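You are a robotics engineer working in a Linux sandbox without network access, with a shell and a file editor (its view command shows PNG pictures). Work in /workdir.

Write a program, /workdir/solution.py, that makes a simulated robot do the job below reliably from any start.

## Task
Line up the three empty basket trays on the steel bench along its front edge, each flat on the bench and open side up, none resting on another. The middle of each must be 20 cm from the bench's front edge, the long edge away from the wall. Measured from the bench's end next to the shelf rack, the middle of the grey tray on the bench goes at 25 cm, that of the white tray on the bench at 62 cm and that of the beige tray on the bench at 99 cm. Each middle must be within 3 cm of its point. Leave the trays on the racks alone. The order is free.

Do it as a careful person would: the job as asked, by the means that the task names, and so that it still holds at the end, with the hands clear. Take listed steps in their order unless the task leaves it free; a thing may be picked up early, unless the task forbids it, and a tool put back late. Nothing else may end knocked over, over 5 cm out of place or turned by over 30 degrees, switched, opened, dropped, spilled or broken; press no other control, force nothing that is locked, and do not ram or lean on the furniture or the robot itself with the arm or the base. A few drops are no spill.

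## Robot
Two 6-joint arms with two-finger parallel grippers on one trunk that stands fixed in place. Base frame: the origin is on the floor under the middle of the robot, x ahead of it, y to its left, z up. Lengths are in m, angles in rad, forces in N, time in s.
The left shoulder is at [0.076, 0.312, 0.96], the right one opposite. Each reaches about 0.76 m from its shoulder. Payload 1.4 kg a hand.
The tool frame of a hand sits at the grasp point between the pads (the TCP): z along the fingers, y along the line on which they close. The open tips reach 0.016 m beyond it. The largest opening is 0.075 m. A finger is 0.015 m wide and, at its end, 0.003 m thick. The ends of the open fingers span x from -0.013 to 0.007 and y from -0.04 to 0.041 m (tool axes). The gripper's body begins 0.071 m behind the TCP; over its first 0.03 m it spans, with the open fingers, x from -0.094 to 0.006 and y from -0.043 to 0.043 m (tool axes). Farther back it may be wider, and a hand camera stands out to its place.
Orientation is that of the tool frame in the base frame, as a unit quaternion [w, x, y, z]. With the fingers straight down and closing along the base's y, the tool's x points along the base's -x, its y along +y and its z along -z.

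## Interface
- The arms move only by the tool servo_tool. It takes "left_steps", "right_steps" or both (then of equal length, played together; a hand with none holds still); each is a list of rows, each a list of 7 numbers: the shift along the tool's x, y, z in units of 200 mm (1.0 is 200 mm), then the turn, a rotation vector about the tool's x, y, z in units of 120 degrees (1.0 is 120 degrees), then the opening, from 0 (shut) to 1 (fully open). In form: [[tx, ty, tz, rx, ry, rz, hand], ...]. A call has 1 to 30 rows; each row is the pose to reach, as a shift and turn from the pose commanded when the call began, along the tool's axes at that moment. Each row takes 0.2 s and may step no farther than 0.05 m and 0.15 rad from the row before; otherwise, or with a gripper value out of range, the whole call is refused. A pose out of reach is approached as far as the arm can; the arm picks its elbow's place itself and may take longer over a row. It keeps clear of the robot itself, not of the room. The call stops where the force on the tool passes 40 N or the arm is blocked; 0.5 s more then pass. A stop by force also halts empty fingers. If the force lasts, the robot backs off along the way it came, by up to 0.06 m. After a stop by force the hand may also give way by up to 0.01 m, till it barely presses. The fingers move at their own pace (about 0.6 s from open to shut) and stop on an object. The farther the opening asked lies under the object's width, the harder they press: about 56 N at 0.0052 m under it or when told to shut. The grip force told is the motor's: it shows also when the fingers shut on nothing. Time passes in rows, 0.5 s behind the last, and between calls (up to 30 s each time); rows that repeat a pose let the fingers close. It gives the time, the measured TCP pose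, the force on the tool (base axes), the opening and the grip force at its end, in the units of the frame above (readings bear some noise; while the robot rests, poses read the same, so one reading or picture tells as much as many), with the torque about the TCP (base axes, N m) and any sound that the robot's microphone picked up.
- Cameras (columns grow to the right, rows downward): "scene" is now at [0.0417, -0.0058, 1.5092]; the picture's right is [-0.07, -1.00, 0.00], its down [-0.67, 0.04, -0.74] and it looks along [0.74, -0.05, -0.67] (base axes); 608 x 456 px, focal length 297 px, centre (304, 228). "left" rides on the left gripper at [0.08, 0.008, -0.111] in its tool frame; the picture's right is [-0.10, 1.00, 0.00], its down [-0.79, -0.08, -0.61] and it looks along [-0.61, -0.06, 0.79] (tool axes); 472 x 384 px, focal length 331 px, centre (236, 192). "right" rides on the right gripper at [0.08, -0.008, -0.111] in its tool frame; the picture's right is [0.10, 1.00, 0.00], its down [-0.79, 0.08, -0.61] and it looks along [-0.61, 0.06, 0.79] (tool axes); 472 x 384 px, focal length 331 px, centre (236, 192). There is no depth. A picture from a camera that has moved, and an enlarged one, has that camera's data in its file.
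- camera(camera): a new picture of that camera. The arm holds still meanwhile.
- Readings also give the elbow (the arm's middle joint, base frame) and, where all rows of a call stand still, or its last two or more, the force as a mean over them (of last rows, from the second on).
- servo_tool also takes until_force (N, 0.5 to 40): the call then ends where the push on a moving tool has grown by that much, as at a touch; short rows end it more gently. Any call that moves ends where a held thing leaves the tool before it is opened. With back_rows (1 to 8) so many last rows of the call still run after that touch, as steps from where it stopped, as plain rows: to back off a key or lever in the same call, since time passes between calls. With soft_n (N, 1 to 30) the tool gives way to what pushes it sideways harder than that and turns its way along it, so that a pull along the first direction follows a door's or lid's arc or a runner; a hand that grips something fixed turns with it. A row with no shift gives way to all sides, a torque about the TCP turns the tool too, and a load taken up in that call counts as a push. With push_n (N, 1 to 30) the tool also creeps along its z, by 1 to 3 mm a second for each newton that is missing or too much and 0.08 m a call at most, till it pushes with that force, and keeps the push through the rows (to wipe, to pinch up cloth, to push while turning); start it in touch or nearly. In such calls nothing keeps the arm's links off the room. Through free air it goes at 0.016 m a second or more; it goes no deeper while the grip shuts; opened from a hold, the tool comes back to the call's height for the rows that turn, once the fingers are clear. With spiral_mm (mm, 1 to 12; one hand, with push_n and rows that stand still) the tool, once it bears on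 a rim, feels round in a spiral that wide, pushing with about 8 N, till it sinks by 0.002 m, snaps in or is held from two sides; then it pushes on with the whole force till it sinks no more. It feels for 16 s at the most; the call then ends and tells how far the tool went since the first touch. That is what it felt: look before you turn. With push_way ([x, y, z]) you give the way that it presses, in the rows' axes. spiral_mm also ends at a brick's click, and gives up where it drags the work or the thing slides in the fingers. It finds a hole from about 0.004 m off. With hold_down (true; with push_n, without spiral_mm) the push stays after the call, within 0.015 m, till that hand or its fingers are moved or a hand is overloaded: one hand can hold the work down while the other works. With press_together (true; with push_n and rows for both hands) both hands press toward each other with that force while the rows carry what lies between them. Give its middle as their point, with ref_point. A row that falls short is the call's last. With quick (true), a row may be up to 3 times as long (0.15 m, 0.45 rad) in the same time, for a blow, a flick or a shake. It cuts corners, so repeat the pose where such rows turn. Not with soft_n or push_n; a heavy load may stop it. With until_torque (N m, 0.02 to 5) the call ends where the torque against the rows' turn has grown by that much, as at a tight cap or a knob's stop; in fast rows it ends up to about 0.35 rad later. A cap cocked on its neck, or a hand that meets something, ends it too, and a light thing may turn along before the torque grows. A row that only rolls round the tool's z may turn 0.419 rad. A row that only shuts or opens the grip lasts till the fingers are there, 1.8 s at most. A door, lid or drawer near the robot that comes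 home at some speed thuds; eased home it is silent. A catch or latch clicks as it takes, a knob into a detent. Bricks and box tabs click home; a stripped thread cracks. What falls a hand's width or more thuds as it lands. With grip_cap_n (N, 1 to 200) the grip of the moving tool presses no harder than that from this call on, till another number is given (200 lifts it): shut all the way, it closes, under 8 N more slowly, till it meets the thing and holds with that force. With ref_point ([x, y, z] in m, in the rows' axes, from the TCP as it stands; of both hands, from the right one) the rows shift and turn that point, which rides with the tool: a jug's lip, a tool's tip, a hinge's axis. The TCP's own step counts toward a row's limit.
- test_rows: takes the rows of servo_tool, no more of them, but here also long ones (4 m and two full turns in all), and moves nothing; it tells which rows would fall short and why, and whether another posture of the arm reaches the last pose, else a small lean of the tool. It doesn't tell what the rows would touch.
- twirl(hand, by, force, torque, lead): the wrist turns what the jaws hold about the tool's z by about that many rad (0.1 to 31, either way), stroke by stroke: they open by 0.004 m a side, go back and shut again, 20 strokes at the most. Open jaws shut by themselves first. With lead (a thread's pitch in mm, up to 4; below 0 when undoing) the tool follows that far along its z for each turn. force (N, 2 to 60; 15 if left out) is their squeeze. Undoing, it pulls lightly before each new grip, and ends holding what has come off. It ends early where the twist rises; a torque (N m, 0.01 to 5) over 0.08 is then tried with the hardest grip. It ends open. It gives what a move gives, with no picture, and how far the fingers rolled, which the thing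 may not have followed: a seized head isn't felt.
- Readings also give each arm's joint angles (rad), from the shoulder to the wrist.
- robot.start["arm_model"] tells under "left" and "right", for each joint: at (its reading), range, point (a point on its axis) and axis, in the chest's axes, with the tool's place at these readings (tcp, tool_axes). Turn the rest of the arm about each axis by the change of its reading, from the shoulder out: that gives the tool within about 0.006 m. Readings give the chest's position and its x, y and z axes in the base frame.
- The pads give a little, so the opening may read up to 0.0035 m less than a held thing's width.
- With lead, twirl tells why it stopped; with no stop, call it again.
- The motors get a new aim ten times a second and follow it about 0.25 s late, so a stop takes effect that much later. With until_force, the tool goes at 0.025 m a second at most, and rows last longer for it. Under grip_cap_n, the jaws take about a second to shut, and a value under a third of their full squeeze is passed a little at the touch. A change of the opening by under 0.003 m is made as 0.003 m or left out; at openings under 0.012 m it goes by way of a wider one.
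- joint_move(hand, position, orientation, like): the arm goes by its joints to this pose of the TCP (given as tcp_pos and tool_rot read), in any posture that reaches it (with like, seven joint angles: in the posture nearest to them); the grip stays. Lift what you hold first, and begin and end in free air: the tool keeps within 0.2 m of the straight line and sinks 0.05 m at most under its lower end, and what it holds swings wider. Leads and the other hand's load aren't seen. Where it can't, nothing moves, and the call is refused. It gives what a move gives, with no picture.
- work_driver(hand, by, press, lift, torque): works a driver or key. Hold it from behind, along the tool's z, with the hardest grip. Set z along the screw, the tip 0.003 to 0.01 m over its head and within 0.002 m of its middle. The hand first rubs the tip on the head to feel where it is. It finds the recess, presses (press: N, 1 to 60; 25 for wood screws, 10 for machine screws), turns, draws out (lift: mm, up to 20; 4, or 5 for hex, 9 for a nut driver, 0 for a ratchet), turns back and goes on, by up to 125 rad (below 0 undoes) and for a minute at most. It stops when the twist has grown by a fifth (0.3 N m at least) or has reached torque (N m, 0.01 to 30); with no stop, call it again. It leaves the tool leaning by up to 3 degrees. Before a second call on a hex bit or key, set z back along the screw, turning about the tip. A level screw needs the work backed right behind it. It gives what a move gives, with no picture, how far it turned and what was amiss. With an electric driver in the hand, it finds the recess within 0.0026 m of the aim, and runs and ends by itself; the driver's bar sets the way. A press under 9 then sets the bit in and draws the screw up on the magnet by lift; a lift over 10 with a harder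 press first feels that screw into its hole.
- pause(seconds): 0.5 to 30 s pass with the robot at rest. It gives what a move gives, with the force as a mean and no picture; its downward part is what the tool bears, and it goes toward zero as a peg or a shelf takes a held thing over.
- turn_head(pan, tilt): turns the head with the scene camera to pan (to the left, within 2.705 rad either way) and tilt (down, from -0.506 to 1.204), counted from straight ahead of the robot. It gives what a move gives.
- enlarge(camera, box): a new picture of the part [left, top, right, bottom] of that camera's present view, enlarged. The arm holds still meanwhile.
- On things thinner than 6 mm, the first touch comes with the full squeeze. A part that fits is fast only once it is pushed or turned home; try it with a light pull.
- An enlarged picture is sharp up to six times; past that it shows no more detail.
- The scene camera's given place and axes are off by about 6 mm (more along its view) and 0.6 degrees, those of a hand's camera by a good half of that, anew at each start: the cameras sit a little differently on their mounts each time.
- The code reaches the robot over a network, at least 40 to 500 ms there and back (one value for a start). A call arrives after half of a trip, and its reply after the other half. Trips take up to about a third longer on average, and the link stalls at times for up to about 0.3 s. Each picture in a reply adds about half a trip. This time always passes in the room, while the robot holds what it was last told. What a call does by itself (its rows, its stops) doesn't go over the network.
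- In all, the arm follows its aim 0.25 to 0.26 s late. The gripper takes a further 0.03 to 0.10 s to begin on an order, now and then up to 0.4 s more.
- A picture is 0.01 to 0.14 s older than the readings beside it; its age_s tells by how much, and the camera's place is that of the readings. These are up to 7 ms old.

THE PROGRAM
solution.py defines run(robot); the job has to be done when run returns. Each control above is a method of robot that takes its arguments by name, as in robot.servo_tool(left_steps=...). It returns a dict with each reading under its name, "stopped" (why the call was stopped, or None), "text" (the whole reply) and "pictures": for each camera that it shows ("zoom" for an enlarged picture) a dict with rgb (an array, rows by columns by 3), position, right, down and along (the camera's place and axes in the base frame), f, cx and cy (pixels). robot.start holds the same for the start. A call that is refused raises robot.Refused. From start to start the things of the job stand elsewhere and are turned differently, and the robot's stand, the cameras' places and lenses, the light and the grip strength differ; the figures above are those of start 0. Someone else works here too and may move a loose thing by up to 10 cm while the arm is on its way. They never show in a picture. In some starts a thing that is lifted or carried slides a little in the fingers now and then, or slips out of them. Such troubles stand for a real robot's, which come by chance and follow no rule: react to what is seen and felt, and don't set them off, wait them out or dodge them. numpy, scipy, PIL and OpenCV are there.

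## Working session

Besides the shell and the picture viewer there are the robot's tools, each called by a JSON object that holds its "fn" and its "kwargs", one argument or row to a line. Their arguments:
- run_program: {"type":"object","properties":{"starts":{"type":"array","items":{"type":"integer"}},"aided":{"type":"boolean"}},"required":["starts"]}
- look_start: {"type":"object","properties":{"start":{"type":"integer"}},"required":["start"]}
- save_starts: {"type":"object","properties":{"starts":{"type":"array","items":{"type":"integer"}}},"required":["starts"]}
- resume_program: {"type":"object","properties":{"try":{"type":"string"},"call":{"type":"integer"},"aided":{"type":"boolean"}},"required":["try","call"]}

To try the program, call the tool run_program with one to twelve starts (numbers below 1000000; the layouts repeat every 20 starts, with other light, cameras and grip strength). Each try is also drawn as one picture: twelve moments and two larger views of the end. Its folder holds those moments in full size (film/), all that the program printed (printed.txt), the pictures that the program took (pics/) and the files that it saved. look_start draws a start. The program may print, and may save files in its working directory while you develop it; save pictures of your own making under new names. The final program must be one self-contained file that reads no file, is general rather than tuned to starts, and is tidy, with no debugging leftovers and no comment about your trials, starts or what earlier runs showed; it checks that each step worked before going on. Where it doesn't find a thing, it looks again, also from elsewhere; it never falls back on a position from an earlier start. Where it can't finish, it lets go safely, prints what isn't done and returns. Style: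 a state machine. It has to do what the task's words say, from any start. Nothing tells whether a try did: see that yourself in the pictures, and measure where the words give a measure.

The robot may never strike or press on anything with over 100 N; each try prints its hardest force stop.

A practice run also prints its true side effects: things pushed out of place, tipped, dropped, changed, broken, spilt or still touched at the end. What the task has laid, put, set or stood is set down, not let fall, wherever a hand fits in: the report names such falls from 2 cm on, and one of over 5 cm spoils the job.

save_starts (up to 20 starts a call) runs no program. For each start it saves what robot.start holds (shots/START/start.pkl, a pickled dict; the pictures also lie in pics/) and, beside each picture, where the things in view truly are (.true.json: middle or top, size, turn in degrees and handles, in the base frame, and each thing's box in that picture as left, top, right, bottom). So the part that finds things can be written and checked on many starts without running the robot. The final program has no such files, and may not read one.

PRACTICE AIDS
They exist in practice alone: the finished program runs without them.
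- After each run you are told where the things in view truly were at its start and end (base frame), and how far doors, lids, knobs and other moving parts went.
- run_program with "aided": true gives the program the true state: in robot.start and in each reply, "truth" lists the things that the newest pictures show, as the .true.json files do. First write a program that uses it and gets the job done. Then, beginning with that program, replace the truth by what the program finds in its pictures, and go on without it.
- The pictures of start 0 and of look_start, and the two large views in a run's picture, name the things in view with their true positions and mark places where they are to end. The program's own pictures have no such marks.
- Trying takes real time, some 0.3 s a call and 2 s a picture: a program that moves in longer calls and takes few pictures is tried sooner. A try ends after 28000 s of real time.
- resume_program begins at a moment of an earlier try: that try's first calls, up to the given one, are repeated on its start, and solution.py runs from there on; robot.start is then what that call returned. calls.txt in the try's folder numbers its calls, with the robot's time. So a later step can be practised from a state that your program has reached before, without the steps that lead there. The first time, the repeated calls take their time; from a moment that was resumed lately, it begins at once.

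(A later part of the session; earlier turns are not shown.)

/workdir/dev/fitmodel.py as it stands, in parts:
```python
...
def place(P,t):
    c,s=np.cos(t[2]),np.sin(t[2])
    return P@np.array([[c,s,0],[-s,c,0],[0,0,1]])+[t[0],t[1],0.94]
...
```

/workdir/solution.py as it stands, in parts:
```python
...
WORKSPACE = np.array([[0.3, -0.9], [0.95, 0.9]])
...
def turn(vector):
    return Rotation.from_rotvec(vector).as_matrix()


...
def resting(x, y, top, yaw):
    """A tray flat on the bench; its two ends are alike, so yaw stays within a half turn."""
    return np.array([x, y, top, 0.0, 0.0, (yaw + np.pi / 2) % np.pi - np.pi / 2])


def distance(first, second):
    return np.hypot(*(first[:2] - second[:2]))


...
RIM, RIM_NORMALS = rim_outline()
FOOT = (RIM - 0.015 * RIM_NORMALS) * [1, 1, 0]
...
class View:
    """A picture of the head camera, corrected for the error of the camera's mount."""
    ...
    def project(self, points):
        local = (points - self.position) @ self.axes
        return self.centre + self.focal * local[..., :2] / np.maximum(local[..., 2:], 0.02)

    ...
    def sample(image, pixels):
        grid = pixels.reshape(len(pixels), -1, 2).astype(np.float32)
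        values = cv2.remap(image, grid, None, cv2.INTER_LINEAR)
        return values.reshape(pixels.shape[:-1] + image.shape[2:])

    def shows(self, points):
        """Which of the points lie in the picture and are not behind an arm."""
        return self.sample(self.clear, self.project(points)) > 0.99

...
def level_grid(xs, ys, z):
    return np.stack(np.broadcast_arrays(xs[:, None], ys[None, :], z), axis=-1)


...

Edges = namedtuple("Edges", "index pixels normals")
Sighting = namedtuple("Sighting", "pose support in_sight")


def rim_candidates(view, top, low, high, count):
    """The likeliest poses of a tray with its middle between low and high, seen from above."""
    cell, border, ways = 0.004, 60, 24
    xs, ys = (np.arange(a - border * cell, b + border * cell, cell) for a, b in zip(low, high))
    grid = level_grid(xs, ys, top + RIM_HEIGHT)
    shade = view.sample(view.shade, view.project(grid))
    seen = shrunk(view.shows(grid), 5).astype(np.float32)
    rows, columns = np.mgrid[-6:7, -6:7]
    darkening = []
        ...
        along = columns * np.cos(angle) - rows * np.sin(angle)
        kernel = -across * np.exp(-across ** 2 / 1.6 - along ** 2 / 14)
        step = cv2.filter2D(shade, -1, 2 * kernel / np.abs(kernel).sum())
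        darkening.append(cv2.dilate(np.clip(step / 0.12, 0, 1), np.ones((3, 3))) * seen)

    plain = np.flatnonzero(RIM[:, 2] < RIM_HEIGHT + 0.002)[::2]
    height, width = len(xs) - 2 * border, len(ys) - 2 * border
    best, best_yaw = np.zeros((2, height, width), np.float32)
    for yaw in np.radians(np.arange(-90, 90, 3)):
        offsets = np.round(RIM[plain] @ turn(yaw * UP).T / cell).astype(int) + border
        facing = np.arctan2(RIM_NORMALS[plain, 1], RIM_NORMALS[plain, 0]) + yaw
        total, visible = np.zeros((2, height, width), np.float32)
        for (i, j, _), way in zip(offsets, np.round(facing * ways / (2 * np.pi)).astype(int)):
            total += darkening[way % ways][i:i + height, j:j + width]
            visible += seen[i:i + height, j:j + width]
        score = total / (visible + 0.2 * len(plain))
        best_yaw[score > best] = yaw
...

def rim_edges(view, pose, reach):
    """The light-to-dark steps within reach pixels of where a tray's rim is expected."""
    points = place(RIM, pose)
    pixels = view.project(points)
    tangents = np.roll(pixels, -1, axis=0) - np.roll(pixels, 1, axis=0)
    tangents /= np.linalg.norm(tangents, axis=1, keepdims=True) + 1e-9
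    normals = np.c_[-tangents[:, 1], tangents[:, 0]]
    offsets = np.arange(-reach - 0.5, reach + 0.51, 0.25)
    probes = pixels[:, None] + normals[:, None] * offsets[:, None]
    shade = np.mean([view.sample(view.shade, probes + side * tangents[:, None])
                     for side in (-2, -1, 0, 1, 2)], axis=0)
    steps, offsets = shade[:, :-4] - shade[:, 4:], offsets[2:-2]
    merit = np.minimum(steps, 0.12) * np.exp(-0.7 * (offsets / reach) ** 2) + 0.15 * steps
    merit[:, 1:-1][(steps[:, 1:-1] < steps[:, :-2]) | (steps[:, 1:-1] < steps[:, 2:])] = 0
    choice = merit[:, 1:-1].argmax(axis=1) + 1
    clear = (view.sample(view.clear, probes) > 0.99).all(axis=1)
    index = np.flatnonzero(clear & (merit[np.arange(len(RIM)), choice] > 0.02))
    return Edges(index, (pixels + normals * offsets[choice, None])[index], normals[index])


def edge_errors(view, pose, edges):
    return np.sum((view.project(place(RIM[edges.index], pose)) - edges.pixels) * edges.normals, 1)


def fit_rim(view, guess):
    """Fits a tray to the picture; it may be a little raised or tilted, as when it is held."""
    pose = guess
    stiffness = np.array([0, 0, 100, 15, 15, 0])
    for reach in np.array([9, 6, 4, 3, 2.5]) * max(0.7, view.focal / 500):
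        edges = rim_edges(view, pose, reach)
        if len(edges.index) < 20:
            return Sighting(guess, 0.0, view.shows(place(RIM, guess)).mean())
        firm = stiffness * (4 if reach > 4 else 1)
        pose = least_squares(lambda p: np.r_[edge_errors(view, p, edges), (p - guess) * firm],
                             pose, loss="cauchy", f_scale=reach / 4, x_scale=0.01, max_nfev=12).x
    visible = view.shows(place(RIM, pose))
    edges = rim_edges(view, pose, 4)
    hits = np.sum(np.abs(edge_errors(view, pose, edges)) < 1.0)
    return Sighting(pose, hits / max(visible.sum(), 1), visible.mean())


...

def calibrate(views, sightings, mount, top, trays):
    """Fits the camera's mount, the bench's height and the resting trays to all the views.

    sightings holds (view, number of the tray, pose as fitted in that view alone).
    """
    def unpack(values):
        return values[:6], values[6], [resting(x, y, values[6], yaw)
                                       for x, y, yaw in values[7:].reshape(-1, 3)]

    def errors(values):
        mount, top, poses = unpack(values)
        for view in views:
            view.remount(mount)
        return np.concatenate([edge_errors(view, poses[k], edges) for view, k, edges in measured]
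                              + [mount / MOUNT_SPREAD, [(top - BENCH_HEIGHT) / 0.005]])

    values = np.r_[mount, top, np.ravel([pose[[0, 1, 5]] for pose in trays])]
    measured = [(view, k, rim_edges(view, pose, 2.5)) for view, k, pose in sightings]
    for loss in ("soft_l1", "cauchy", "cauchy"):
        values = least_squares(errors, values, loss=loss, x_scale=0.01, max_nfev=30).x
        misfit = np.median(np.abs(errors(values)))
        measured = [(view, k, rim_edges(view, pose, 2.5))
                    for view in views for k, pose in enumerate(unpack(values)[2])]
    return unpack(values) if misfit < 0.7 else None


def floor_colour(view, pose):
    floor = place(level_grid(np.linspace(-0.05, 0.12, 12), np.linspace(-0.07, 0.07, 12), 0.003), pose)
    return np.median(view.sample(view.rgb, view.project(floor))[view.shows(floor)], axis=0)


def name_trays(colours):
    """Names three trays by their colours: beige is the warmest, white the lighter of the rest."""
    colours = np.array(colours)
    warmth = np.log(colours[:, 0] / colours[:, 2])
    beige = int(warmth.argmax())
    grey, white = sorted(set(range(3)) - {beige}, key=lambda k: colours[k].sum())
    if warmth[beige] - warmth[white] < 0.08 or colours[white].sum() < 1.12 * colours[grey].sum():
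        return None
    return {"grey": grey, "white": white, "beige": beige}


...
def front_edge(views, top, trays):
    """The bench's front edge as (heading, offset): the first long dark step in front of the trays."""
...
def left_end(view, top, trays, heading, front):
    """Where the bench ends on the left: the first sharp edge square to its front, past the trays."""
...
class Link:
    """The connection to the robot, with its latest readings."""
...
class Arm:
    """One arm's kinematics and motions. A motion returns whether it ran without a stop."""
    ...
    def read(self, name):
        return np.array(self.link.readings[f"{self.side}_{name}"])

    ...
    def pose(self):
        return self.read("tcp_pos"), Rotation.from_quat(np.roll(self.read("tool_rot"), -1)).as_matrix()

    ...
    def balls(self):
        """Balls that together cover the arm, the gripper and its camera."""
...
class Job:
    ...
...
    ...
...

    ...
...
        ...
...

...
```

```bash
    """The handiest arm and grip that slide a tray from start to end, or None."""
    if not route_is_clear(start, end, others):
        return None
    for arm in sorted(arms, key=lambda arm: distance(arm.pivots[0], (start + end) / 2)):
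        for grip in GRIPS:
            stations = [(start, 0), (start, HOVER / 2), (start, HOVER), ((start + end) / 2, 0),
                        (end, 0), (end, HOVER / 2), (end, HOVER)]
            if (fingers_fit(start, grip, others) and fingers_fit(end, grip, others)
                    and arm.reaches(hand_pose(tray, grip, back) for tray, back in stations)):
                return Plan(name, arm, grip, start, end)
    return None


# ---------------------------------------------------------------- the state machine

class State(Enum):
    STOW = auto()
    SURVEY = auto()
    MEASURE_BENCH = auto()
    CHOOSE = auto()
    APPROACH = auto()
    AIM = auto()
    REACH_IN = auto()
    PINCH = auto()
    SLIDE = auto()
    RELEASE = auto()
    WITHDRAW = auto()
    INSPECT = auto()
    REPORT = auto()
    END = auto()


class Job:
    """Each state is the method of its name, which returns the next state."""

    def __init__(self, robot):
        self.link = Link(robot)
        self.arms = [Arm(self.link, side) for side in ("left", "right")]
        self.mount = np.zeros(6)
        self.top = BENCH_HEIGHT
        self.views = []
        self.trays, self.goals = {}, {}
        self.not_flat = set()
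        self.plan = None
        self.approaches = self.surveys = self.slides = 0
        self.trouble = None

    # Looking.

    def look(self, close=True):
        if close:
            scene = self.link.robot.start["pictures"]["scene"]
            half = np.array(scene["rgb"].shape[1::-1]) / 2
            part = half * min(1, scene["f"] / CLOSE_FOCAL)
            box = np.round(np.r_[half - part, half + part]).astype(int).tolist()
            picture = self.link.call("enlarge", camera="scene", box=box)["pictures"]["zoom"]
        else:
            picture = self.link.call("camera", camera="scene")["pictures"]["scene"]
        return View(picture, self.mount, [ball for arm in self.arms for ball in arm.balls()])

    def face(self, point, aside=0.0):
        way = point[:3] - self.link.robot.start["pictures"]["scene"]["position"]
        self.link.call("turn_head", pan=float(np.arctan2(way[1], way[0]) + aside),
                       tilt=float(min(1.2, np.arctan2(-way[2], np.hypot(*way[:2])) + 0.04)))

    def flat(self, pose):
        return resting(pose[0], pose[1], self.top, pose[5])

    def others(self, name):
        return [pose for other, pose in self.trays.items() if other != name]

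    def watch(self, expected):
        """Looks for the tray at hand, and notes where the others that are in sight stand now."""
        view = self.look()
        for name, pose in self.trays.items():
            if name != self.plan.name and (seen := track_tray(view, self.top, pose)):
                self.trays[name] = self.flat(seen.pose)
        seen = track_tray(view, self.top, expected)
        self.trays[self.plan.name] = self.flat(seen.pose) if seen else expected
        return seen

    def miss(self, name):
        return distance(self.trays[name], self.goals[name])

    def give_up(self, trouble):
        self.trouble = trouble
        return State.REPORT

    # States.

    def stow(self):
        for arm in self.arms:
            for _ in range(3):
                if not arm.parked():
                    arm.swing(PARK)
            if not arm.parked():
                return self.give_up(f"the {arm.side} arm does not get out of the way")
        return State.INSPECT if self.goals else State.SURVEY

    def survey(self):
        """Finds and names the three trays and calibrates the camera on them."""
        if self.surveys == 5:
            return self.give_up("the three trays and the bench's edges were not all made out")
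        self.views, sightings, trays = [], [], []
        for pan, tilt in np.roll(OVERVIEWS, -self.surveys, axis=0).tolist():
            self.link.call("turn_head", pan=pan, tilt=tilt)
            self.views.append(self.look(close=False))
            for seen in find_trays(self.views[-1], self.top, *WORKSPACE, 12):
                if len(trays) < 3 and all(distance(seen.pose, pose) > 0.2 for pose in trays):
                    sightings.append((self.views[-1], len(trays), seen.pose))
                    trays.append(seen.pose)
            if len(trays) == 3:
                break
        self.surveys += 1
        if len(trays) < 3:
            return State.SURVEY

        colours = {}
        for k in np.argsort([pose[1] for pose in trays]):
            self.face(trays[k])
            self.views.append(self.look())
            seen = track_tray(self.views[-1], self.top, trays[k])
            if seen is None:
                return State.SURVEY
            sightings.append((self.views[-1], k, seen.pose))
            colours[k] = floor_colour(self.views[-1], seen.pose)
        names = name_trays([colours[k] for k in range(3)])
        fitted = calibrate(self.views, sightings, self.mount, self.top, trays)
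        if names is None or fitted is None:
            return State.SURVEY
        self.mount, self.top, trays = fitted
        self.trays = {name: trays[k] for name, k in names.items()}
        return State.INSPECT if self.goals else State.MEASURE_BENCH

    def measure_bench(self):
        """Sets the goals from the front edge and from the rack's end, on which two views must agree."""
        trays = list(self.trays.values())
        edge = front_edge(self.views, self.top, trays)
        if edge is None:
            return State.SURVEY
        heading, front = edge
        axes = turn(heading * UP)
        leftmost = max((pose[:3] @ axes)[1] for pose in trays)
        ends = [left_end(self.views[-1], self.top, trays, heading, front)]
        for aside in (-0.05, -0.4, 0.15, -0.25):
            self.face(axes @ [front + 0.08, leftmost + 0.25, self.top], aside)
            end = left_end(self.look(), self.top, trays, heading, front)
            same = [other for other in ends if None not in (end, other) and abs(end - other) < 0.006]
            if same:
                for name, along in FROM_END.items():
                    x, y, _ = axes @ [front + FROM_FRONT, np.mean(same + [end]) - along, 0]
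                    self.goals[name] = resting(x, y, self.top, heading)
                return State.CHOOSE
            ends.append(end)
        return State.SURVEY

    def choose(self):
        """Picks a tray that can go the whole way to its goal, else one that can go part of it."""
        patient = self.approaches < MAX_APPROACHES // 2
        todo = [name for name in self.goals
                if name in self.not_flat or self.miss(name) > (0.012 if patient else 0.02)
                or patient and abs(self.trays[name][5] - self.goals[name][5]) > np.radians(4)]
        if not todo:
            return State.REPORT
        if self.approaches == MAX_APPROACHES:
            return self.give_up("too many attempts")
        todo.sort(key=lambda name: min(gap_to(place(RIM, self.goals[name]), other)
                                       for other in self.others(name)), reverse=True)
        shares = [(1, 1, 1), (0.5, 0.5, 0.5), (0, 1, 0), (1, 0, 0), (0, 0, 1), (0.25, 0.25, 0.25)]
        for (ahead, aside, around), name in itertools.product(shares, todo):
            start = self.trays[name]
            step = (self.goals[name] - start) * [ahead, aside, 0, 0, 0, around]
            worthwhile = np.hypot(*step[:2]) + 0.2 * abs(step[5]) > 0.015
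            if worthwhile or ahead == aside == around == 1:
                self.plan = plan_slide(name, start, start + step, self.others(name), self.arms)
                if self.plan:
                    return State.APPROACH
        return self.give_up("no arm has a clear way to move what is left")

    def approach(self):
        name, arm, grip, start, end = self.plan
        self.approaches += 1
        self.face((start + end) / 2)
        position, rotation = hand_pose(start, grip, HOVER)
        joints = arm.inverse(position, rotation, arm.inverse(*hand_pose(start, grip)))
        if joints is not None and arm.swing(joints) and np.linalg.norm(arm.pose()[0] - position) < 0.04:
            return State.AIM
        print(f"The {arm.side} hand did not get to the {name} tray.")
        return State.STOW

    def aim(self):
        """From just above the wall, makes sure that the tray is still there and its way still free."""
        name, _, _, start, end = self.plan
        if (self.watch(start) and distance(self.trays[name], start) < 0.015
                and abs(self.trays[name][5] - start[5]) < 0.08
                and route_is_clear(start, end, self.others(name))):
            return State.REACH_IN
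        print(f"Things are no longer as they were at the {name} tray; looking again.")
        return State.STOW

    def reach_in(self):
        name, arm, grip, _, _ = self.plan
        position, rotation = hand_pose(self.trays[name], grip)
        arm.line(position, rotation, until_force=20)
        if np.linalg.norm(arm.pose()[0] - position) < 0.016:
            return State.PINCH
        print(f"The fingers did not get astride the {name} tray's wall.")
        return State.WITHDRAW

    def pinch(self):
        self.plan.arm.set_fingers(SHUT)
        self.slides = 0
        return State.SLIDE

    def slide(self):
        """Looks at the held tray and slides it by what is still missing."""
        name, arm, grip, _, end = self.plan
        seen = self.watch(self.trays[name])
        now = self.trays[name]
        position, rotation = arm.pose()
        holding = 0.0006 < arm.read("finger_gap") < 0.012
        if not (seen and holding and distance(hand_pose(now, grip)[0], position) < 0.035):
            print(f"The {name} tray is not held as it should be.")
            return State.RELEASE
        there = distance(now, end) < 0.004 and abs(end[5] - now[5]) < np.radians(1.5)
        if there or self.slides == 4 or not route_is_clear(now, end, self.others(name)):
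            return State.RELEASE

        def path(share):
            twist = turn(share * (end[5] - now[5]) * UP)
            return (now + share * (end - now))[:3] + twist @ (position - now[:3]), twist @ rotation

        self.slides += 1
        if not arm.follow(path, SHUT, 0.012):
            print(f"The {name} tray's slide was stopped.")
            return State.RELEASE
        self.trays[name] = end
        return State.SLIDE

    def release(self):
        arm = self.plan.arm
        for _ in range(3):
            arm.set_fingers(0.08, 0.16, 0.3, 0.6, OPEN, OPEN)
            if arm.read("finger_gap") > 0.04:
                return State.WITHDRAW
        return self.give_up(f"the {arm.side} hand does not open")

    def withdraw(self):
        """Draws the fingers straight out of the tray, up to above all rims."""
        arm, grip = self.plan.arm, self.plan.grip
        for _ in range(3):
            position, rotation = arm.pose()
            rise = self.top + RIM_HEIGHT + HOVER - 0.005 - position[2]
            if rise < 0.02:
                return State.STOW
            hinge = grip.flip * np.cross(rotation[:, 1], UP)
            arm.line(position + rise / rotation[2, 2] * rotation[:, 2],
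                     turn(HOVER_LEAN * rise / HOVER * hinge) @ rotation)
        return self.give_up(f"the {arm.side} hand does not come clear")

    def inspect(self):
        """Measures all trays with both hands out of the way."""
        self.not_flat = set()
        for name, pose in self.trays.items():
            self.face(pose)
            seen = track_tray(self.look(), self.top, pose)
            if seen is None:
                return State.SURVEY
            self.trays[name] = self.flat(seen.pose)
            if place(FOOT, seen.pose)[:, 2].max() > self.top + 0.015:
                self.not_flat.add(name)
        return State.CHOOSE

    def report(self):
        if self.trouble:
            print(f"Stopped early: {self.trouble}.")
        for name in FROM_END:
            if name not in self.goals:
                print(f"Not done: the {name} tray was not moved.")
            elif name in self.not_flat:
                print(f"Not done: the {name} tray does not lie flat.")
            else:
                verdict = "Done" if self.miss(name) < ALLOWED_MISS else "Not done"
                print(f"{verdict}: the {name} tray is {100 * self.miss(name):.1f} cm from its place.")
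        return State.END


def run(robot):
    job = Job(robot)
    state, refusals = State.STOW, 0
    while state is not State.END:
        try:
            state = getattr(job, state.name.lower())()
        except robot.Refused as refusal:
            print(f"A call was refused: {refusal}")
            refusals += 1
            if refusals > 5:
                state = job.give_up("the robot keeps refusing calls")
            elif state in (State.REACH_IN, State.PINCH, State.SLIDE, State.RELEASE, State.WITHDRAW):
                state = State.RELEASE
            else:
                state = State.STOW
EOF
cat > dev/offline.py <<'EOF'
import sys,time,pickle; sys.path.insert(0,'.')
import numpy as np, solution as S
np.set_printoptions(precision=1,suppress=True,linewidth=200)
class R: pass
for s in [0,1,2,3,6,9,10,15,18,19]:
    t0=time.time()
    log=pickle.load(open(f'runs/003_start{s}/log.pkl','rb'))
    r=R(); r.start=log[0][1]; link=S.Link(r); link.readings.update(log[1][1]); arms=[S.Arm(link,h) for h in ('left','right')]
    balls=[b for a in arms for b in a.balls()]
    tr=sorted([t for t in r.start['truth'] if t['name']=='basket tray'],key=lambda t:-t['centre'][1])
    b=[t for t in r.start['truth'] if 'bench' in t['name']][0]['top']
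    m=np.zeros(6)
    W=S.View(log[2][1]['pictures']['scene'],m,balls); Z=[S.View(x['pictures']['zoom'],m,balls) for n,x in log if n=='zoom']
    fits=[S.fit_rim(W,g) for g in S.rim_candidates(W,0.94,*S.WORKSPACE,12)]
    good=[f for f in fits if min(S.distance(f.pose,np.array(t['centre'])) for t in tr)<0.03]
    bad=[f for f in fits if min(S.distance(f.pose,np.array(t['centre'])) for t in tr)>=0.03]
    found=sorted(S.find_trays(W,0.94,*S.WORKSPACE,12),key=lambda f:-f.pose[1])
    print(s,'wide',[round(float(f.support),2) for f in found],'bad max',round(max([f.support for f in bad]+[0]),2),end=' ')
    if len(found)!=3: print('FAIL'); continue
    z=[S.track_tray(v,0.94,f.pose) for v,f in zip(Z,found)]
    print('zoom',[f and round(float(f.support),2) for f in z],S.name_trays([S.floor_colour(v,f.pose) for v,f in zip(Z,z)])==dict(grey=0,white=1,beige=2))
    m,top,P=S.calibrate([W]+Z,[(W,k,f.pose) for k,f in enumerate(found)]+[(Z[k],k,f.pose) for k,f in enumerate(z)],m,0.94,[f.pose for f in found])
    h,fr=S.front_edge([W]+Z,top,P); e=[S.left_end(v,top,P,h,fr) for v in (Z[0],W)]
    ax=S.turn(h*S.UP)
    G=[ax@[fr+0.2,e[0]-a,0] for a in (0.25,0.62,0.99)]
    T=[np.array([b[0]-0.25,b[1]+d]) for d in (0.6,0.23,-0.14)]
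    print('   top %.1f'%((top-0.94)*1000),'abs',np.ravel([(p[:2]-t['centre'][:2])*1000 for p,t in zip(P,tr)]),'hd %.2f'%np.degrees(h),'end diff',e[1] and round((e[1]-e[0])*1000,1),
      'rel',np.ravel([((g[:2]-p[:2])-(tt-t['centre'][:2]))*1000 for g,p,t,tt in zip(G,P,tr,T)]),'%.1fs'%(time.time()-t0))
EOF
python3 dev/offline.py
```

```text
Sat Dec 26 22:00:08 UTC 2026
0 wide [0.77, 0.97, 1.0, 0.85] bad max 0.77 FAIL
1 wide [0.99, 0.93, 0.98] bad max 0.68 zoom [0.98, 1.0, 1.0] True
   top -1.0 abs [ 0.6  1.8  1.  -0.1  1.  -1.6] hd -0.03 end diff 0.1 rel [-2.1 -4.6 -2.7 -2.7 -2.8 -1.2] 1.2s
2 wide [0.81, 0.96, 0.98, 1.0] bad max 0.81 FAIL
3 wide [0.78, 1.0, 1.0, 0.93] bad max 0.78 FAIL
6 wide [0.93, 0.99, 1.0] bad max 0.74 zoom [1.0, 1.0, 1.0] True
   top -1.3 abs [ 4.2  2.5  3.9  0.2  3.4 -1.2] hd -0.07 end diff -0.5 rel [-3.  -5.5 -3.2 -3.2 -3.2 -1.9] 1.2s
9 wide [1.0, 1.0, 1.0] bad max 0.65 zoom [1.0, 1.0, 0.99] True
   top -0.4 abs [ 3.9  0.5  3.4 -0.4  2.2 -1.2] hd -0.14 end diff -0.5 rel [-2.4 -5.8 -2.8 -4.9 -2.5 -4.1] 1.1s
10 wide [0.99, 0.98, 0.98] bad max 0.66 zoom [1.0, 1.0, 1.0] True
   top -1.6 abs [ 1.7  1.9  2.3 -0.2  2.7 -2.6] hd 0.01 end diff 0.3 rel [-2.5 -3.9 -3.  -1.8 -3.4  0.6] 1.2s
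15 wide [0.72, 0.97, 1.0, 0.98] bad max 0.72 FAIL
18 wide [1.0, 1.0, 0.89] bad max 0.7 zoom [0.97, 1.0, 0.91] True
   top -1.9 abs [ 2.7  2.   3.9 -0.3  4.7 -1.6] hd 0.12 end diff 0.0 rel [-2.3 -4.5 -2.7 -2.2 -2.8 -0.9] 1.2s
19 wide [0.96, 0.99, 0.98] bad max 0.62 zoom [1.0, 1.0, 0.99] True
   top 0.2 abs [ 1.5  0.2  1.5 -1.4  1.  -2.6] hd -0.11 end diff 0.2 rel [-2.3 -5.4 -3.  -3.8 -3.2 -2.6] 1.2s
```

```bash
cd /workdir; cat > dev/disc.py <<'EOF'
import sys,time,pickle,json; sys.path.insert(0,'.')
import numpy as np, solution as S
np.set_printoptions(precision=2,suppress=True,linewidth=200)
class R: pass
def even(view,pose):
    floor=S.place(S.level_grid(np.linspace(-0.12,0.12,17),np.linspace(-0.09,0.09,13),0.003),pose)
    body=S.place(S.RIM,pose)
    import cv2
    inner=view.project(body).astype(np.float32); px=view.project(floor).reshape(-1,2)
    ins=np.array([cv2.pointPolygonTest(inner,(float(u),float(v)),True)>view.focal*0.012 for u,v in px]).reshape(floor.shape[:2])
    ok=view.shows(floor)&ins
    if ok.sum()<10: return -1
    c=np.log(view.sample(view.rgb,view.project(floor))[ok]+10)
    return float(np.mean(np.abs(c-np.median(c,0)).max(1)<0.15))
items=[]
for s in [0,1,2,3,6,9,10,15,18,19]:
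    log=pickle.load(open(f'runs/003_start{s}/log.pkl','rb'))
    tr=[t for t in log[0][1]['truth'] if t['name']=='basket tray']
    items.append(('w',log[0][1],log[1][1],log[2][1]['pictures']['scene'],tr))
    items+= [('z',log[0][1],log[1][1],x['pictures']['zoom'],tr) for n,x in log if n=='zoom']
for s in range(20):
    st=pickle.load(open(f'shots/{s}/start.pkl','rb'))
    items.append(('s',st,st,st['pictures']['scene'],[t for t in json.load(open(f'shots/{s}/pics/000_scene.true.json'))['things'] if t['name']=='basket tray']))
for s in (0,9):
    st=pickle.load(open(f'shots/{s}/start.pkl','rb'))
    for tag,r,rd in pickle.load(open(f'runs/004_start{s}/log.pkl','rb')):
        items.append(('h',st,rd,r['pictures']['zoom'],[t for t in r['truth'] if t['name']=='basket tray']))
G=[];B=[]
for kind,st,rd,pic,tr in items:
    r=R(); r.start=st; link=S.Link(r); link.readings.update(rd); arms=[S.Arm(link,h) for h in ('left','right')]
    v=S.View(pic,np.zeros(6),[b for a in arms for b in a.balls()])
    for g in S.rim_candidates(v,0.94,*S.WORKSPACE,12):
        f=S.fit_rim(v,g)
        d=min(S.distance(f.pose,np.array(t['centre'])) for t in tr)
        if f.in_sight>0.3: (G if d<0.03 else B).append((kind,f.support,f.in_sight,even(v,f.pose),f.pose[0],f.pose[1],(f.pose[2]-0.94)*1000,np.degrees(np.hypot(*f.pose[3:5])),np.degrees(f.pose[5]),d))
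pickle.dump((G,B),open('dev/disc.pkl','wb'))
print('good',len(G),'bad',len(B))
for k in 'wzsh':
    a=np.array([g[1:] for g in G if g[0]==k and g[1]>0.75]); print(k,len(a),'min',a.min(0)[:3],'p5',np.percentile(a,5,axis=0)[:3],'max z,tilt',np.abs(a).max(0)[5:7])
print('top bad'); 
for b in sorted(B,key=lambda b:-b[1])[:10]: print(b[0],np.array(b[1:]))
print('top bad even')
for b in sorted([b for b in B if b[3]>0.6],key=lambda b:-b[1])[:10]: print(b[0],np.array(b[1:]))
EOF
python3 dev/disc.py
```

```text
good 429 bad 642
w 55 min [0.77 0.93 0.9 ] p5 [0.82 1.   0.97] max z,tilt [12.32  4.77]
z 97 min [0.75 0.37 0.9 ] p5 [0.81 0.38 0.96] max z,tilt [15.06  5.41]
s 108 min [0.75 0.48 0.86] p5 [0.82 0.57 0.92] max z,tilt [21.02  5.87]
h 94 min [ 0.75  0.39 -1.  ] p5 [0.77 0.4  0.67] max z,tilt [14.57  9.1 ]
top bad
s [ 0.92  0.72  0.94  0.57 -0.55 14.67  2.24 -2.45  0.04]
s [ 0.92  0.82  0.89  0.56 -0.46 10.78  2.6  -3.1   0.03]
s [  0.92   0.49   0.81   0.52   0.35  -0.99   0.39 -84.75   0.07]
s [  0.92   0.48   0.79   0.51   0.35  -0.01   1.34 -86.12   0.05]
s [ 0.92  0.77  0.93  0.57 -0.53 12.07  2.99 -2.42  0.04]
s [  0.92   0.47   0.82   0.54   0.36  -1.44   1.27 -84.61   0.07]
s [  0.92   0.47   0.88   0.58   0.37  -0.37   1.36 -85.08   0.08]
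s [  0.91   0.55   0.83   0.5    0.32  -1.35   1.63 -85.25   0.07]
s [  0.91   0.54   0.74   0.5    0.32  -1.22   1.22 -85.42   0.07]
s [  0.9    0.49   0.84   0.55   0.35  -0.77   0.64 -85.83   0.05]
top bad even
s [ 0.92  0.72  0.94  0.57 -0.55 14.67  2.24 -2.45  0.04]
s [ 0.92  0.82  0.89  0.56 -0.46 10.78  2.6  -3.1   0.03]
s [  0.92   0.49   0.81   0.52   0.35  -0.99   0.39 -84.75   0.07]
s [  0.92   0.48   0.79   0.51   0.35  -0.01   1.34 -86.12   0.05]
s [ 0.92  0.77  0.93  0.57 -0.53 12.07  2.99 -2.42  0.04]
s [  0.92   0.47   0.82   0.54   0.36  -1.44   1.27 -84.61   0.07]
s [  0.92   0.47   0.88   0.58   0.37  -0.37   1.36 -85.08   0.08]
s [  0.91   0.55   0.83   0.5    0.32  -1.35   1.63 -85.25   0.07]
s [  0.91   0.54   0.74   0.5    0.32  -1.22   1.22 -85.42   0.07]
s [  0.9    0.49   0.84   0.55   0.35  -0.77   0.64 -85.83   0.05]
```

```bash
cd /workdir; python3 - <<'EOF'
import re
s=open('solution.py').read()
a=s.index('Edges = namedtuple'); b=s.index('def calibrate(')
old=s[a:b]
new=old.replace('''def rim_candidates(view, top, low, high, count):''','''def rim_candidates(view, top, low, high, yaws, count):''').replace('''    for yaw in np.radians(np.arange(-90, 90, 3)):''','''    for yaw in yaws:''')
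c=new.index('def rim_edges(')
new=new[:c]+'''def rim_edges(view, pose, reach):
    """The light-to-dark steps within reach pixels of where a tray's rim is expected."""
    pixels = view.project(place(RIM, pose))
    tangents = np.roll(pixels, -1, axis=0) - np.roll(pixels, 1, axis=0)
    tangents /= np.linalg.norm(tangents, axis=1, keepdims=True) + 1e-9
    normals = np.c_[-tangents[:, 1], tangents[:, 0]]
    offsets = np.arange(-reach - 0.5, reach + 0.51, 0.25)
    probes = pixels[:, None] + normals[:, None] * offsets[:, None]
    shade = np.mean([view.sample(view.shade, probes + side * tangents[:, None])
                     for side in (-2, -1, 0, 1, 2)], axis=0)
    steps, offsets = shade[:, :-4] - shade[:, 4:], offsets[2:-2]
    merit = np.minimum(steps, 0.2) * np.exp(-0.5 * (offsets / reach) ** 2) + 0.2 * steps
    merit[:, 1:-1][(steps[:, 1:-1] < steps[:, :-2]) | (steps[:, 1:-1] < steps[:, 2:])] = 0
    choice = merit[:, 1:-1].argmax(axis=1) + 1
    clear = view.sample(view.clear, pixels) > 0.99
    index = np.flatnonzero(clear & (merit[np.arange(len(RIM)), choice] > 0.035))
    return Edges(index, (pixels + normals * offsets[choice, None])[index], normals[index])


def edge_errors(view, pose, edges):
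    return np.sum((view.project(place(RIM[edges.index], pose)) - edges.pixels) * edges.normals, 1)


def floor_colours(view, pose):
    """The colours of those spots of a tray's floor that neither its walls nor an arm hide."""
    spots = level_grid(np.linspace(-0.12, 0.12, 17), np.linspace(-0.09, 0.09, 13), 0.003)
    spots = place(spots.reshape(-1, 3), pose)
    opening = view.project(place(RIM - 0.012 * RIM_NORMALS, pose)).astype(np.float32)
    pixels = view.project(spots)
    inside = [cv2.pointPolygonTest(opening, pixel, False) > 0 for pixel in pixels.tolist()]
    return view.sample(view.rgb, pixels)[view.shows(spots) & inside]


def fit_rim(view, guess, loose):
    """Fits a tray to the picture, or returns None. A loose one may be a little raised or tilted."""
    pose = guess.copy()

    def errors(values):
        pose[free] = values
        return np.r_[edge_errors(view, pose, edges), (pose - guess)[2:5] * [100, 20, 20]]

    for stage, reach in enumerate(np.array([8, 5, 5, 4, 3, 2.5]) * max(0.7, view.focal / 500)):
        edges = rim_edges(view, pose, reach)
        if len(edges.index) < 20:
            return None
        free = list(range(6)) if loose and stage >= 2 else [0, 1, 5]
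        pose[free] = least_squares(errors, pose[free], loss="cauchy", f_scale=reach / 4,
                                   x_scale=0.01, max_nfev=12).x
    in_sight = view.shows(place(RIM, pose)).sum()
    hits = np.sum(np.abs(edge_errors(view, pose, rim_edges(view, pose, 4))) < 1.0)
    floor = np.log(floor_colours(view, pose) + 10)
    even = len(floor) < 30 or np.mean(np.abs(floor - np.median(floor, axis=0)).max(axis=1) < 0.2) > 0.7
    if in_sight < 0.33 * len(RIM) or hits < 0.72 * in_sight or not even:
        return None
    return Sighting(pose, (3 * hits - 2 * in_sight) / len(RIM))


def find_trays(view, top):
    """The poses of all the trays within reach, the best seen first."""
    guesses = rim_candidates(view, top, *WORKSPACE, np.radians(np.arange(-90, 90, 3)), 16)
    sightings = filter(None, [fit_rim(view, guess, True) for guess in guesses])
    found = []
    for pose, merit in sorted(sightings, key=lambda sighting: -sighting.merit):
        if merit > 0.4 and all(distance(pose, other) > 0.2 for other in found):
            found.append(pose)
    return found


def track_tray(view, top, last, loose):
    """The pose of a tray at or near the place where it is expected, or None."""
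    last = resting(last[0], last[1], top, last[5])
    guesses = rim_candidates(view, top, last[:2] - 0.13, last[:2] + 0.13,
                             last[5] + np.radians(np.arange(-36, 37, 3)), 3)
    sightings = list(filter(None, [fit_rim(view, guess, loose) for guess in [last] + guesses]))
    if not sightings:
        return None
    return max(sightings, key=lambda sighting: sighting.merit - distance(sighting.pose, last)).pose


'''
new=new.replace('"pose support in_sight"','"pose merit"')
s=s[:a]+new+s[b:]
a=s.index('def floor_colour(view'); b=s.index('def name_trays')
s=s[:a]+s[b:]
s=s.replace('''            if name != self.plan.name and (seen := track_tray(view, self.top, pose)):
                self.trays[name] = self.flat(seen.pose)
        seen = track_tray(view, self.top, expected)
        self.trays[self.plan.name] = self.flat(seen.pose) if seen else expected
        return seen
''','''            seen = track_tray(view, self.top, pose, loose=held and name == self.plan.name)
            if seen is not None:
                self.trays[name] = self.flat(seen)
                in_sight.add(name)
        return self.plan.name in in_sight
''').replace('''    def watch(self, expected):
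        """Looks for the tray at hand, and notes where the others that are in sight stand now."""
        view = self.look()
''','''    def watch(self, held):
        """Notes where the trays in sight stand now, and tells whether the one at hand is among them."""
        view, in_sight = self.look(), set()
''')
s=s.replace('''            for seen in find_trays(self.views[-1], self.top, *WORKSPACE, 12):
                if len(trays) < 3 and all(distance(seen.pose, pose) > 0.2 for pose in trays):
                    sightings.append((self.views[-1], len(trays), seen.pose))
                    trays.append(seen.pose)
''','''            for seen in find_trays(self.views[-1], self.top):
                if len(trays) < 3 and all(distance(seen, pose) > 0.2 for pose in trays):
                    sightings.append((self.views[-1], len(trays), seen))
                    trays.append(seen)
''').replace('''            seen = track_tray(self.views[-1], self.top, trays[k])
''','''            seen = track_tray(self.views[-1], self.top, trays[k], loose=True)
''').replace('''            sightings.append((self.views[-1], k, seen.pose))
            colours[k] = floor_colour(self.views[-1], seen.pose)
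''','''            sightings.append((self.views[-1], k, seen))
            colours[k] = np.median(floor_colours(self.views[-1], seen), axis=0)
''').replace('if (self.watch(start) and','if (self.watch(held=False) and').replace('seen = self.watch(self.trays[name])','seen = self.watch(held=True)')
s=s.replace('''            seen = track_tray(self.look(), self.top, pose)
''','''            seen = track_tray(self.look(), self.top, pose, loose=True)
''').replace('''            self.trays[name] = self.flat(seen.pose)
            if place(FOOT, seen.pose)''','''            self.trays[name] = self.flat(seen)
            if place(FOOT, seen)''')
open('solution.py','w').write(s)
EOF
cat > dev/offline.py <<'EOF'
import sys,time,pickle; sys.path.insert(0,'.')
import numpy as np, solution as S
np.set_printoptions(precision=1,suppress=True,linewidth=200)
class R: pass
def balls(st,rd):
    r=R(); r.start=st; link=S.Link(r); link.readings.update(rd)
    return [b for h in ('left','right') for b in S.Arm(link,h).balls()]
cal={}
for s in [0,1,2,3,6,9,10,15,18,19]:
    t0=time.time()
    log=pickle.load(open(f'runs/003_start{s}/log.pkl','rb'))
    st=log[0][1]; bl=balls(st,log[1][1])
    tr=sorted([t for t in st['truth'] if t['name']=='basket tray'],key=lambda t:-t['centre'][1])
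    b=[t for t in st['truth'] if 'bench' in t['name']][0]['top']
    m=np.zeros(6)
    W=S.View(log[2][1]['pictures']['scene'],m,bl); Z=[S.View(x['pictures']['zoom'],m,bl) for n,x in log if n=='zoom']
    fits=[f for f in [S.fit_rim(W,g,True) for g in S.rim_candidates(W,0.94,*S.WORKSPACE,np.radians(np.arange(-90,90,3)),16)] if f]
    d=lambda f,t:S.distance(f.pose,np.array(t['centre']))
    bad=[f.merit for f in fits if min(d(f,t) for t in tr)>=0.1]
    found=sorted(S.find_trays(W,0.94),key=lambda f:-f[1])
    print(s,'wide',[round(float(max([f.merit for f in fits if d(f,t)<0.03]+[0])),2) for t in tr],'bad',round(max(bad+[0]),2),end=' ')
    if len(found)!=3: print('FAIL'); continue
    z=[S.track_tray(v,0.94,f,True) for v,f in zip(Z,found)]
    print(S.name_trays([np.median(S.floor_colours(v,f),0) for v,f in zip(Z,z)])==dict(grey=0,white=1,beige=2),end=' ')
    m,top,P=S.calibrate([W]+Z,[(W,k,f) for k,f in enumerate(found)]+[(Z[k],k,f) for k,f in enumerate(z)],m,0.94,found)
    cal[s]=(m,top,st)
    h,fr=S.front_edge([W]+Z,top,P); e=[S.left_end(v,top,P,h,fr) for v in (Z[0],W)]
    ax=S.turn(h*S.UP)
    G=[ax@[fr+0.2,e[0]-a,0] for a in (0.25,0.62,0.99)]
    T=[np.array([b[0]-0.25,b[1]+d]) for d in (0.6,0.23,-0.14)]
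    z=[S.track_tray(v,top,f,True) for v,f in zip(Z,P)]
    print('top %.1f'%((top-0.94)*1000),'abs %.1f'%max([S.distance(p,np.array(t['centre']))*1000 for p,t in zip(P,tr)]),'end diff',e[1] and round((e[1]-e[0])*1000,1),
      'rel',np.ravel([((g[:2]-p[:2])-(tt-t['centre'][:2]))*1000 for g,p,t,tt in zip(G,z,tr,T)]),'foot',np.array([S.place(S.FOOT,p)[:,2].max()-top for p in z])*1000)
rng=np.random.default_rng(0)
for s in (0,9):
    m,top,st=cal[s]; out=[];nb=[]
    for n,(tag,r,rd) in enumerate(pickle.load(open(f'runs/004_start{s}/log.pkl','rb'))):
        v=S.View(r['pictures']['zoom'],m,balls(st,rd))
        tr=sorted([t for t in r['truth'] if t['name']=='basket tray'],key=lambda t:np.linalg.norm(np.array(t['centre'][:2])-rd[('left' if n<10 else 'right')+'_tcp_pos'][:2]))
        for k,t in enumerate(tr):
            p=S.resting(*t['centre'][:2],top,np.radians(t['yaw'])); errs=[]
            for j in range(4):
                a=rng.uniform(0,6.3); g=p+(j>0)*np.array([0.1*np.cos(a),0.1*np.sin(a),0,0,0,rng.uniform(-.3,.3)])
                f=S.track_tray(v,top,g,k==0 and tag in('shut','slid'))
                errs.append(-1 if f is None else int(S.distance(f,p)*1000))
            (out if k==0 else nb).append(errs if len(set(errs))>1 else errs[0])
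    print(s,out,'\n  nb',nb)
EOF
python3 dev/offline.py
```

```text
0 wide [0.88, 0.98, 0.55] bad 0 True top -3.0 abs 4.3 end diff None rel [-2.7 -6.9 -3.6 -4.  -3.1 -1.1] foot [-0.2 -0.5 -0.2]
1 wide [0.86, 0.72, 0.88] bad 0 True top -0.7 abs 1.9 end diff 0.1 rel [-2.8 -4.9 -3.6 -2.5 -3.4 -0.6] foot [-0.4 -0.5 -0.4]
2 wide [0.81, 0.93, 0.98] bad 0 True top 0.1 abs 3.4 end diff -1.3 rel [ 3.6  0.4 -3.4 -4.8 -2.7 -2.9] foot [ 8.9 -0.2 -0.2]
3 wide [1.0, 0.98, 0.79] bad 0 True top -2.7 abs 5.2 end diff -0.4 rel [-3.3 -5.  -3.3 -2.1 -2.6 -0.7] foot [-0.2 -0.2  0.3]
6 wide [0.58, 0.91, 0.98] bad 0 True top -1.3 abs 4.9 end diff -0.4 rel [-3.3 -5.8 -3.8 -3.2 -3.5 -1.5] foot [-0.2 -0.4 -0. ]
9 wide [1.0, 0.95, 0.98] bad 0 True top -0.4 abs 3.9 end diff -0.5 rel [-3.  -6.1 -3.6 -4.9 -2.5 -3.8] foot [-0.3 -0.3 -0.1]
10 wide [0.88, 0.88, 0.88] bad 0 True top -1.6 abs 3.7 end diff 0.3 rel [-2.9 -4.  -3.3 -1.7 -3.3  0.7] foot [-0.3 -0.2  0.1]
15 wide [0.88, 0.98, 0.95] bad 0 True top -1.7 abs 6.1 end diff -1.2 rel [-1.2 -3.5 -3.4 -2.6 -2.8 -1. ] foot [ 2.7 -0.6 -0.2]
18 wide [0.98, 0.98, 0.65] bad 0 True top -1.7 abs 5.0 end diff -0.0 rel [-2.9 -4.8 -3.3 -2.2  0.9 -4.6] foot [-0.5 -0.4  5.2]
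19 wide [0.88, 0.98, 0.93] bad 0 True top 0.3 abs 2.9 end diff 0.1 rel [-2.9 -5.7 -3.8 -3.8 -3.  -2.6] foot [-0.4 -0.7  0.3]
0 [3, 3, 2, [18, 1, 2, 3], [2, 3, 2, 2], 3, 3, 6, [4, 4, 5, 5], 2, 4, 4, 4, [4, 3, 4, 3], 3] 
  nb [3, -1, [3, 10, 3, 3], -1, 3, -1, 3, -1, [3, 3, 3, 10], -1, -1, 4, -1, 4, -1, 4, 2, 4, 2, 4, 2, -1, 2, -1, 2, -1, [2, -1, 2, 2], -1, 2, -1]
9 [3, 3, [4, 4, 3, 3], [9, 10, 11, 11], [4, 3, 4, 4], 3, 3, [0, 1, 2, 1], 7, 3, 2, 2, [5, 5, 5, 6], 2, 2] 
  nb [3, -1, 3, -1, 3, -1, 3, -1, 3, -1, -1, 2, -1, 2, -1, 2, -1, 2, -1, [1, 2, 2, 1], 3, -1, 3, -1, 3, -1, 3, -1, 3, -1]
```

```bash
cd /workdir; cat > dev/dbg.py <<'EOF'
import sys,pickle; sys.path.insert(0,'.')
import numpy as np, solution as S, cv2
from PIL import Image
class R: pass
def balls(st,rd):
    r=R(); r.start=st; link=S.Link(r); link.readings.update(rd)
    return [b for h in ('left','right') for b in S.Arm(link,h).balls()]
m,E=pickle.load(open('dev/model.pkl','rb')); SS=[0,1,2,3,6,9,10,15,18,19]
cases=[]
for s,k in ((2,0),(18,2)):
    log=pickle.load(open(f'runs/003_start{s}/log.pkl','rb'))
    t=sorted([t for t in log[0][1]['truth'] if t['name']=='basket tray'],key=lambda t:-t['centre'][1])[k]
    cases.append((S.View([x for n,x in log if n=='zoom'][k]['pictures']['zoom'],E[SS.index(s)],balls(log[0][1],log[1][1])),t))
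for s in (0,9):
    tag,r,rd=pickle.load(open(f'runs/004_start{s}/log.pkl','rb'))[3]
    t=max([t for t in r['truth'] if t['name']=='basket tray'],key=lambda t:t['centre'][1])
    cases.append((S.View(r['pictures']['zoom'],E[SS.index(s)],balls(pickle.load(open(f'shots/{s}/start.pkl','rb')),rd)),t))
im=Image.new('RGB',(1200,900))
for j,(v,t) in enumerate(cases):
    p=S.resting(*t['centre'][:2],0.94,np.radians(t['yaw']))
    f=S.fit_rim(v,p,True); print((f.pose-p).round(3),f.merit)
    a=cv2.resize((v.rgb*(0.6+0.4*v.clear[...,None])).astype(np.uint8),None,fx=2,fy=2,interpolation=cv2.INTER_CUBIC)
    uv=v.project(S.place(S.RIM,f.pose))*2+0.5; c=uv.mean(0).astype(int)
    for u in uv: cv2.circle(a,(int(u[0]),int(u[1])),1,(255,0,0),-1)
    for u in S.rim_edges(v,p,8).pixels*2+0.5: cv2.circle(a,(int(u[0]),int(u[1])),1,(0,255,0),-1)
    im.paste(Image.fromarray(a).crop((c[0]-300,c[1]-225,c[0]+300,c[1]+225)),((j%2)*600,(j//2)*450))
im.save('pics/a.png')
EOF
python3 dev/dbg.py
```

```text
[-0.008 -0.008  0.007  0.012  0.012  0.011] 0.578125
[-0.002  0.004  0.002 -0.012  0.008 -0.009] 0.7421875
[-0.    -0.002  0.002  0.012  0.015  0.028] 0.328125
[ 0.01   0.001 -0.008  0.014 -0.018  0.019] 0.25
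```

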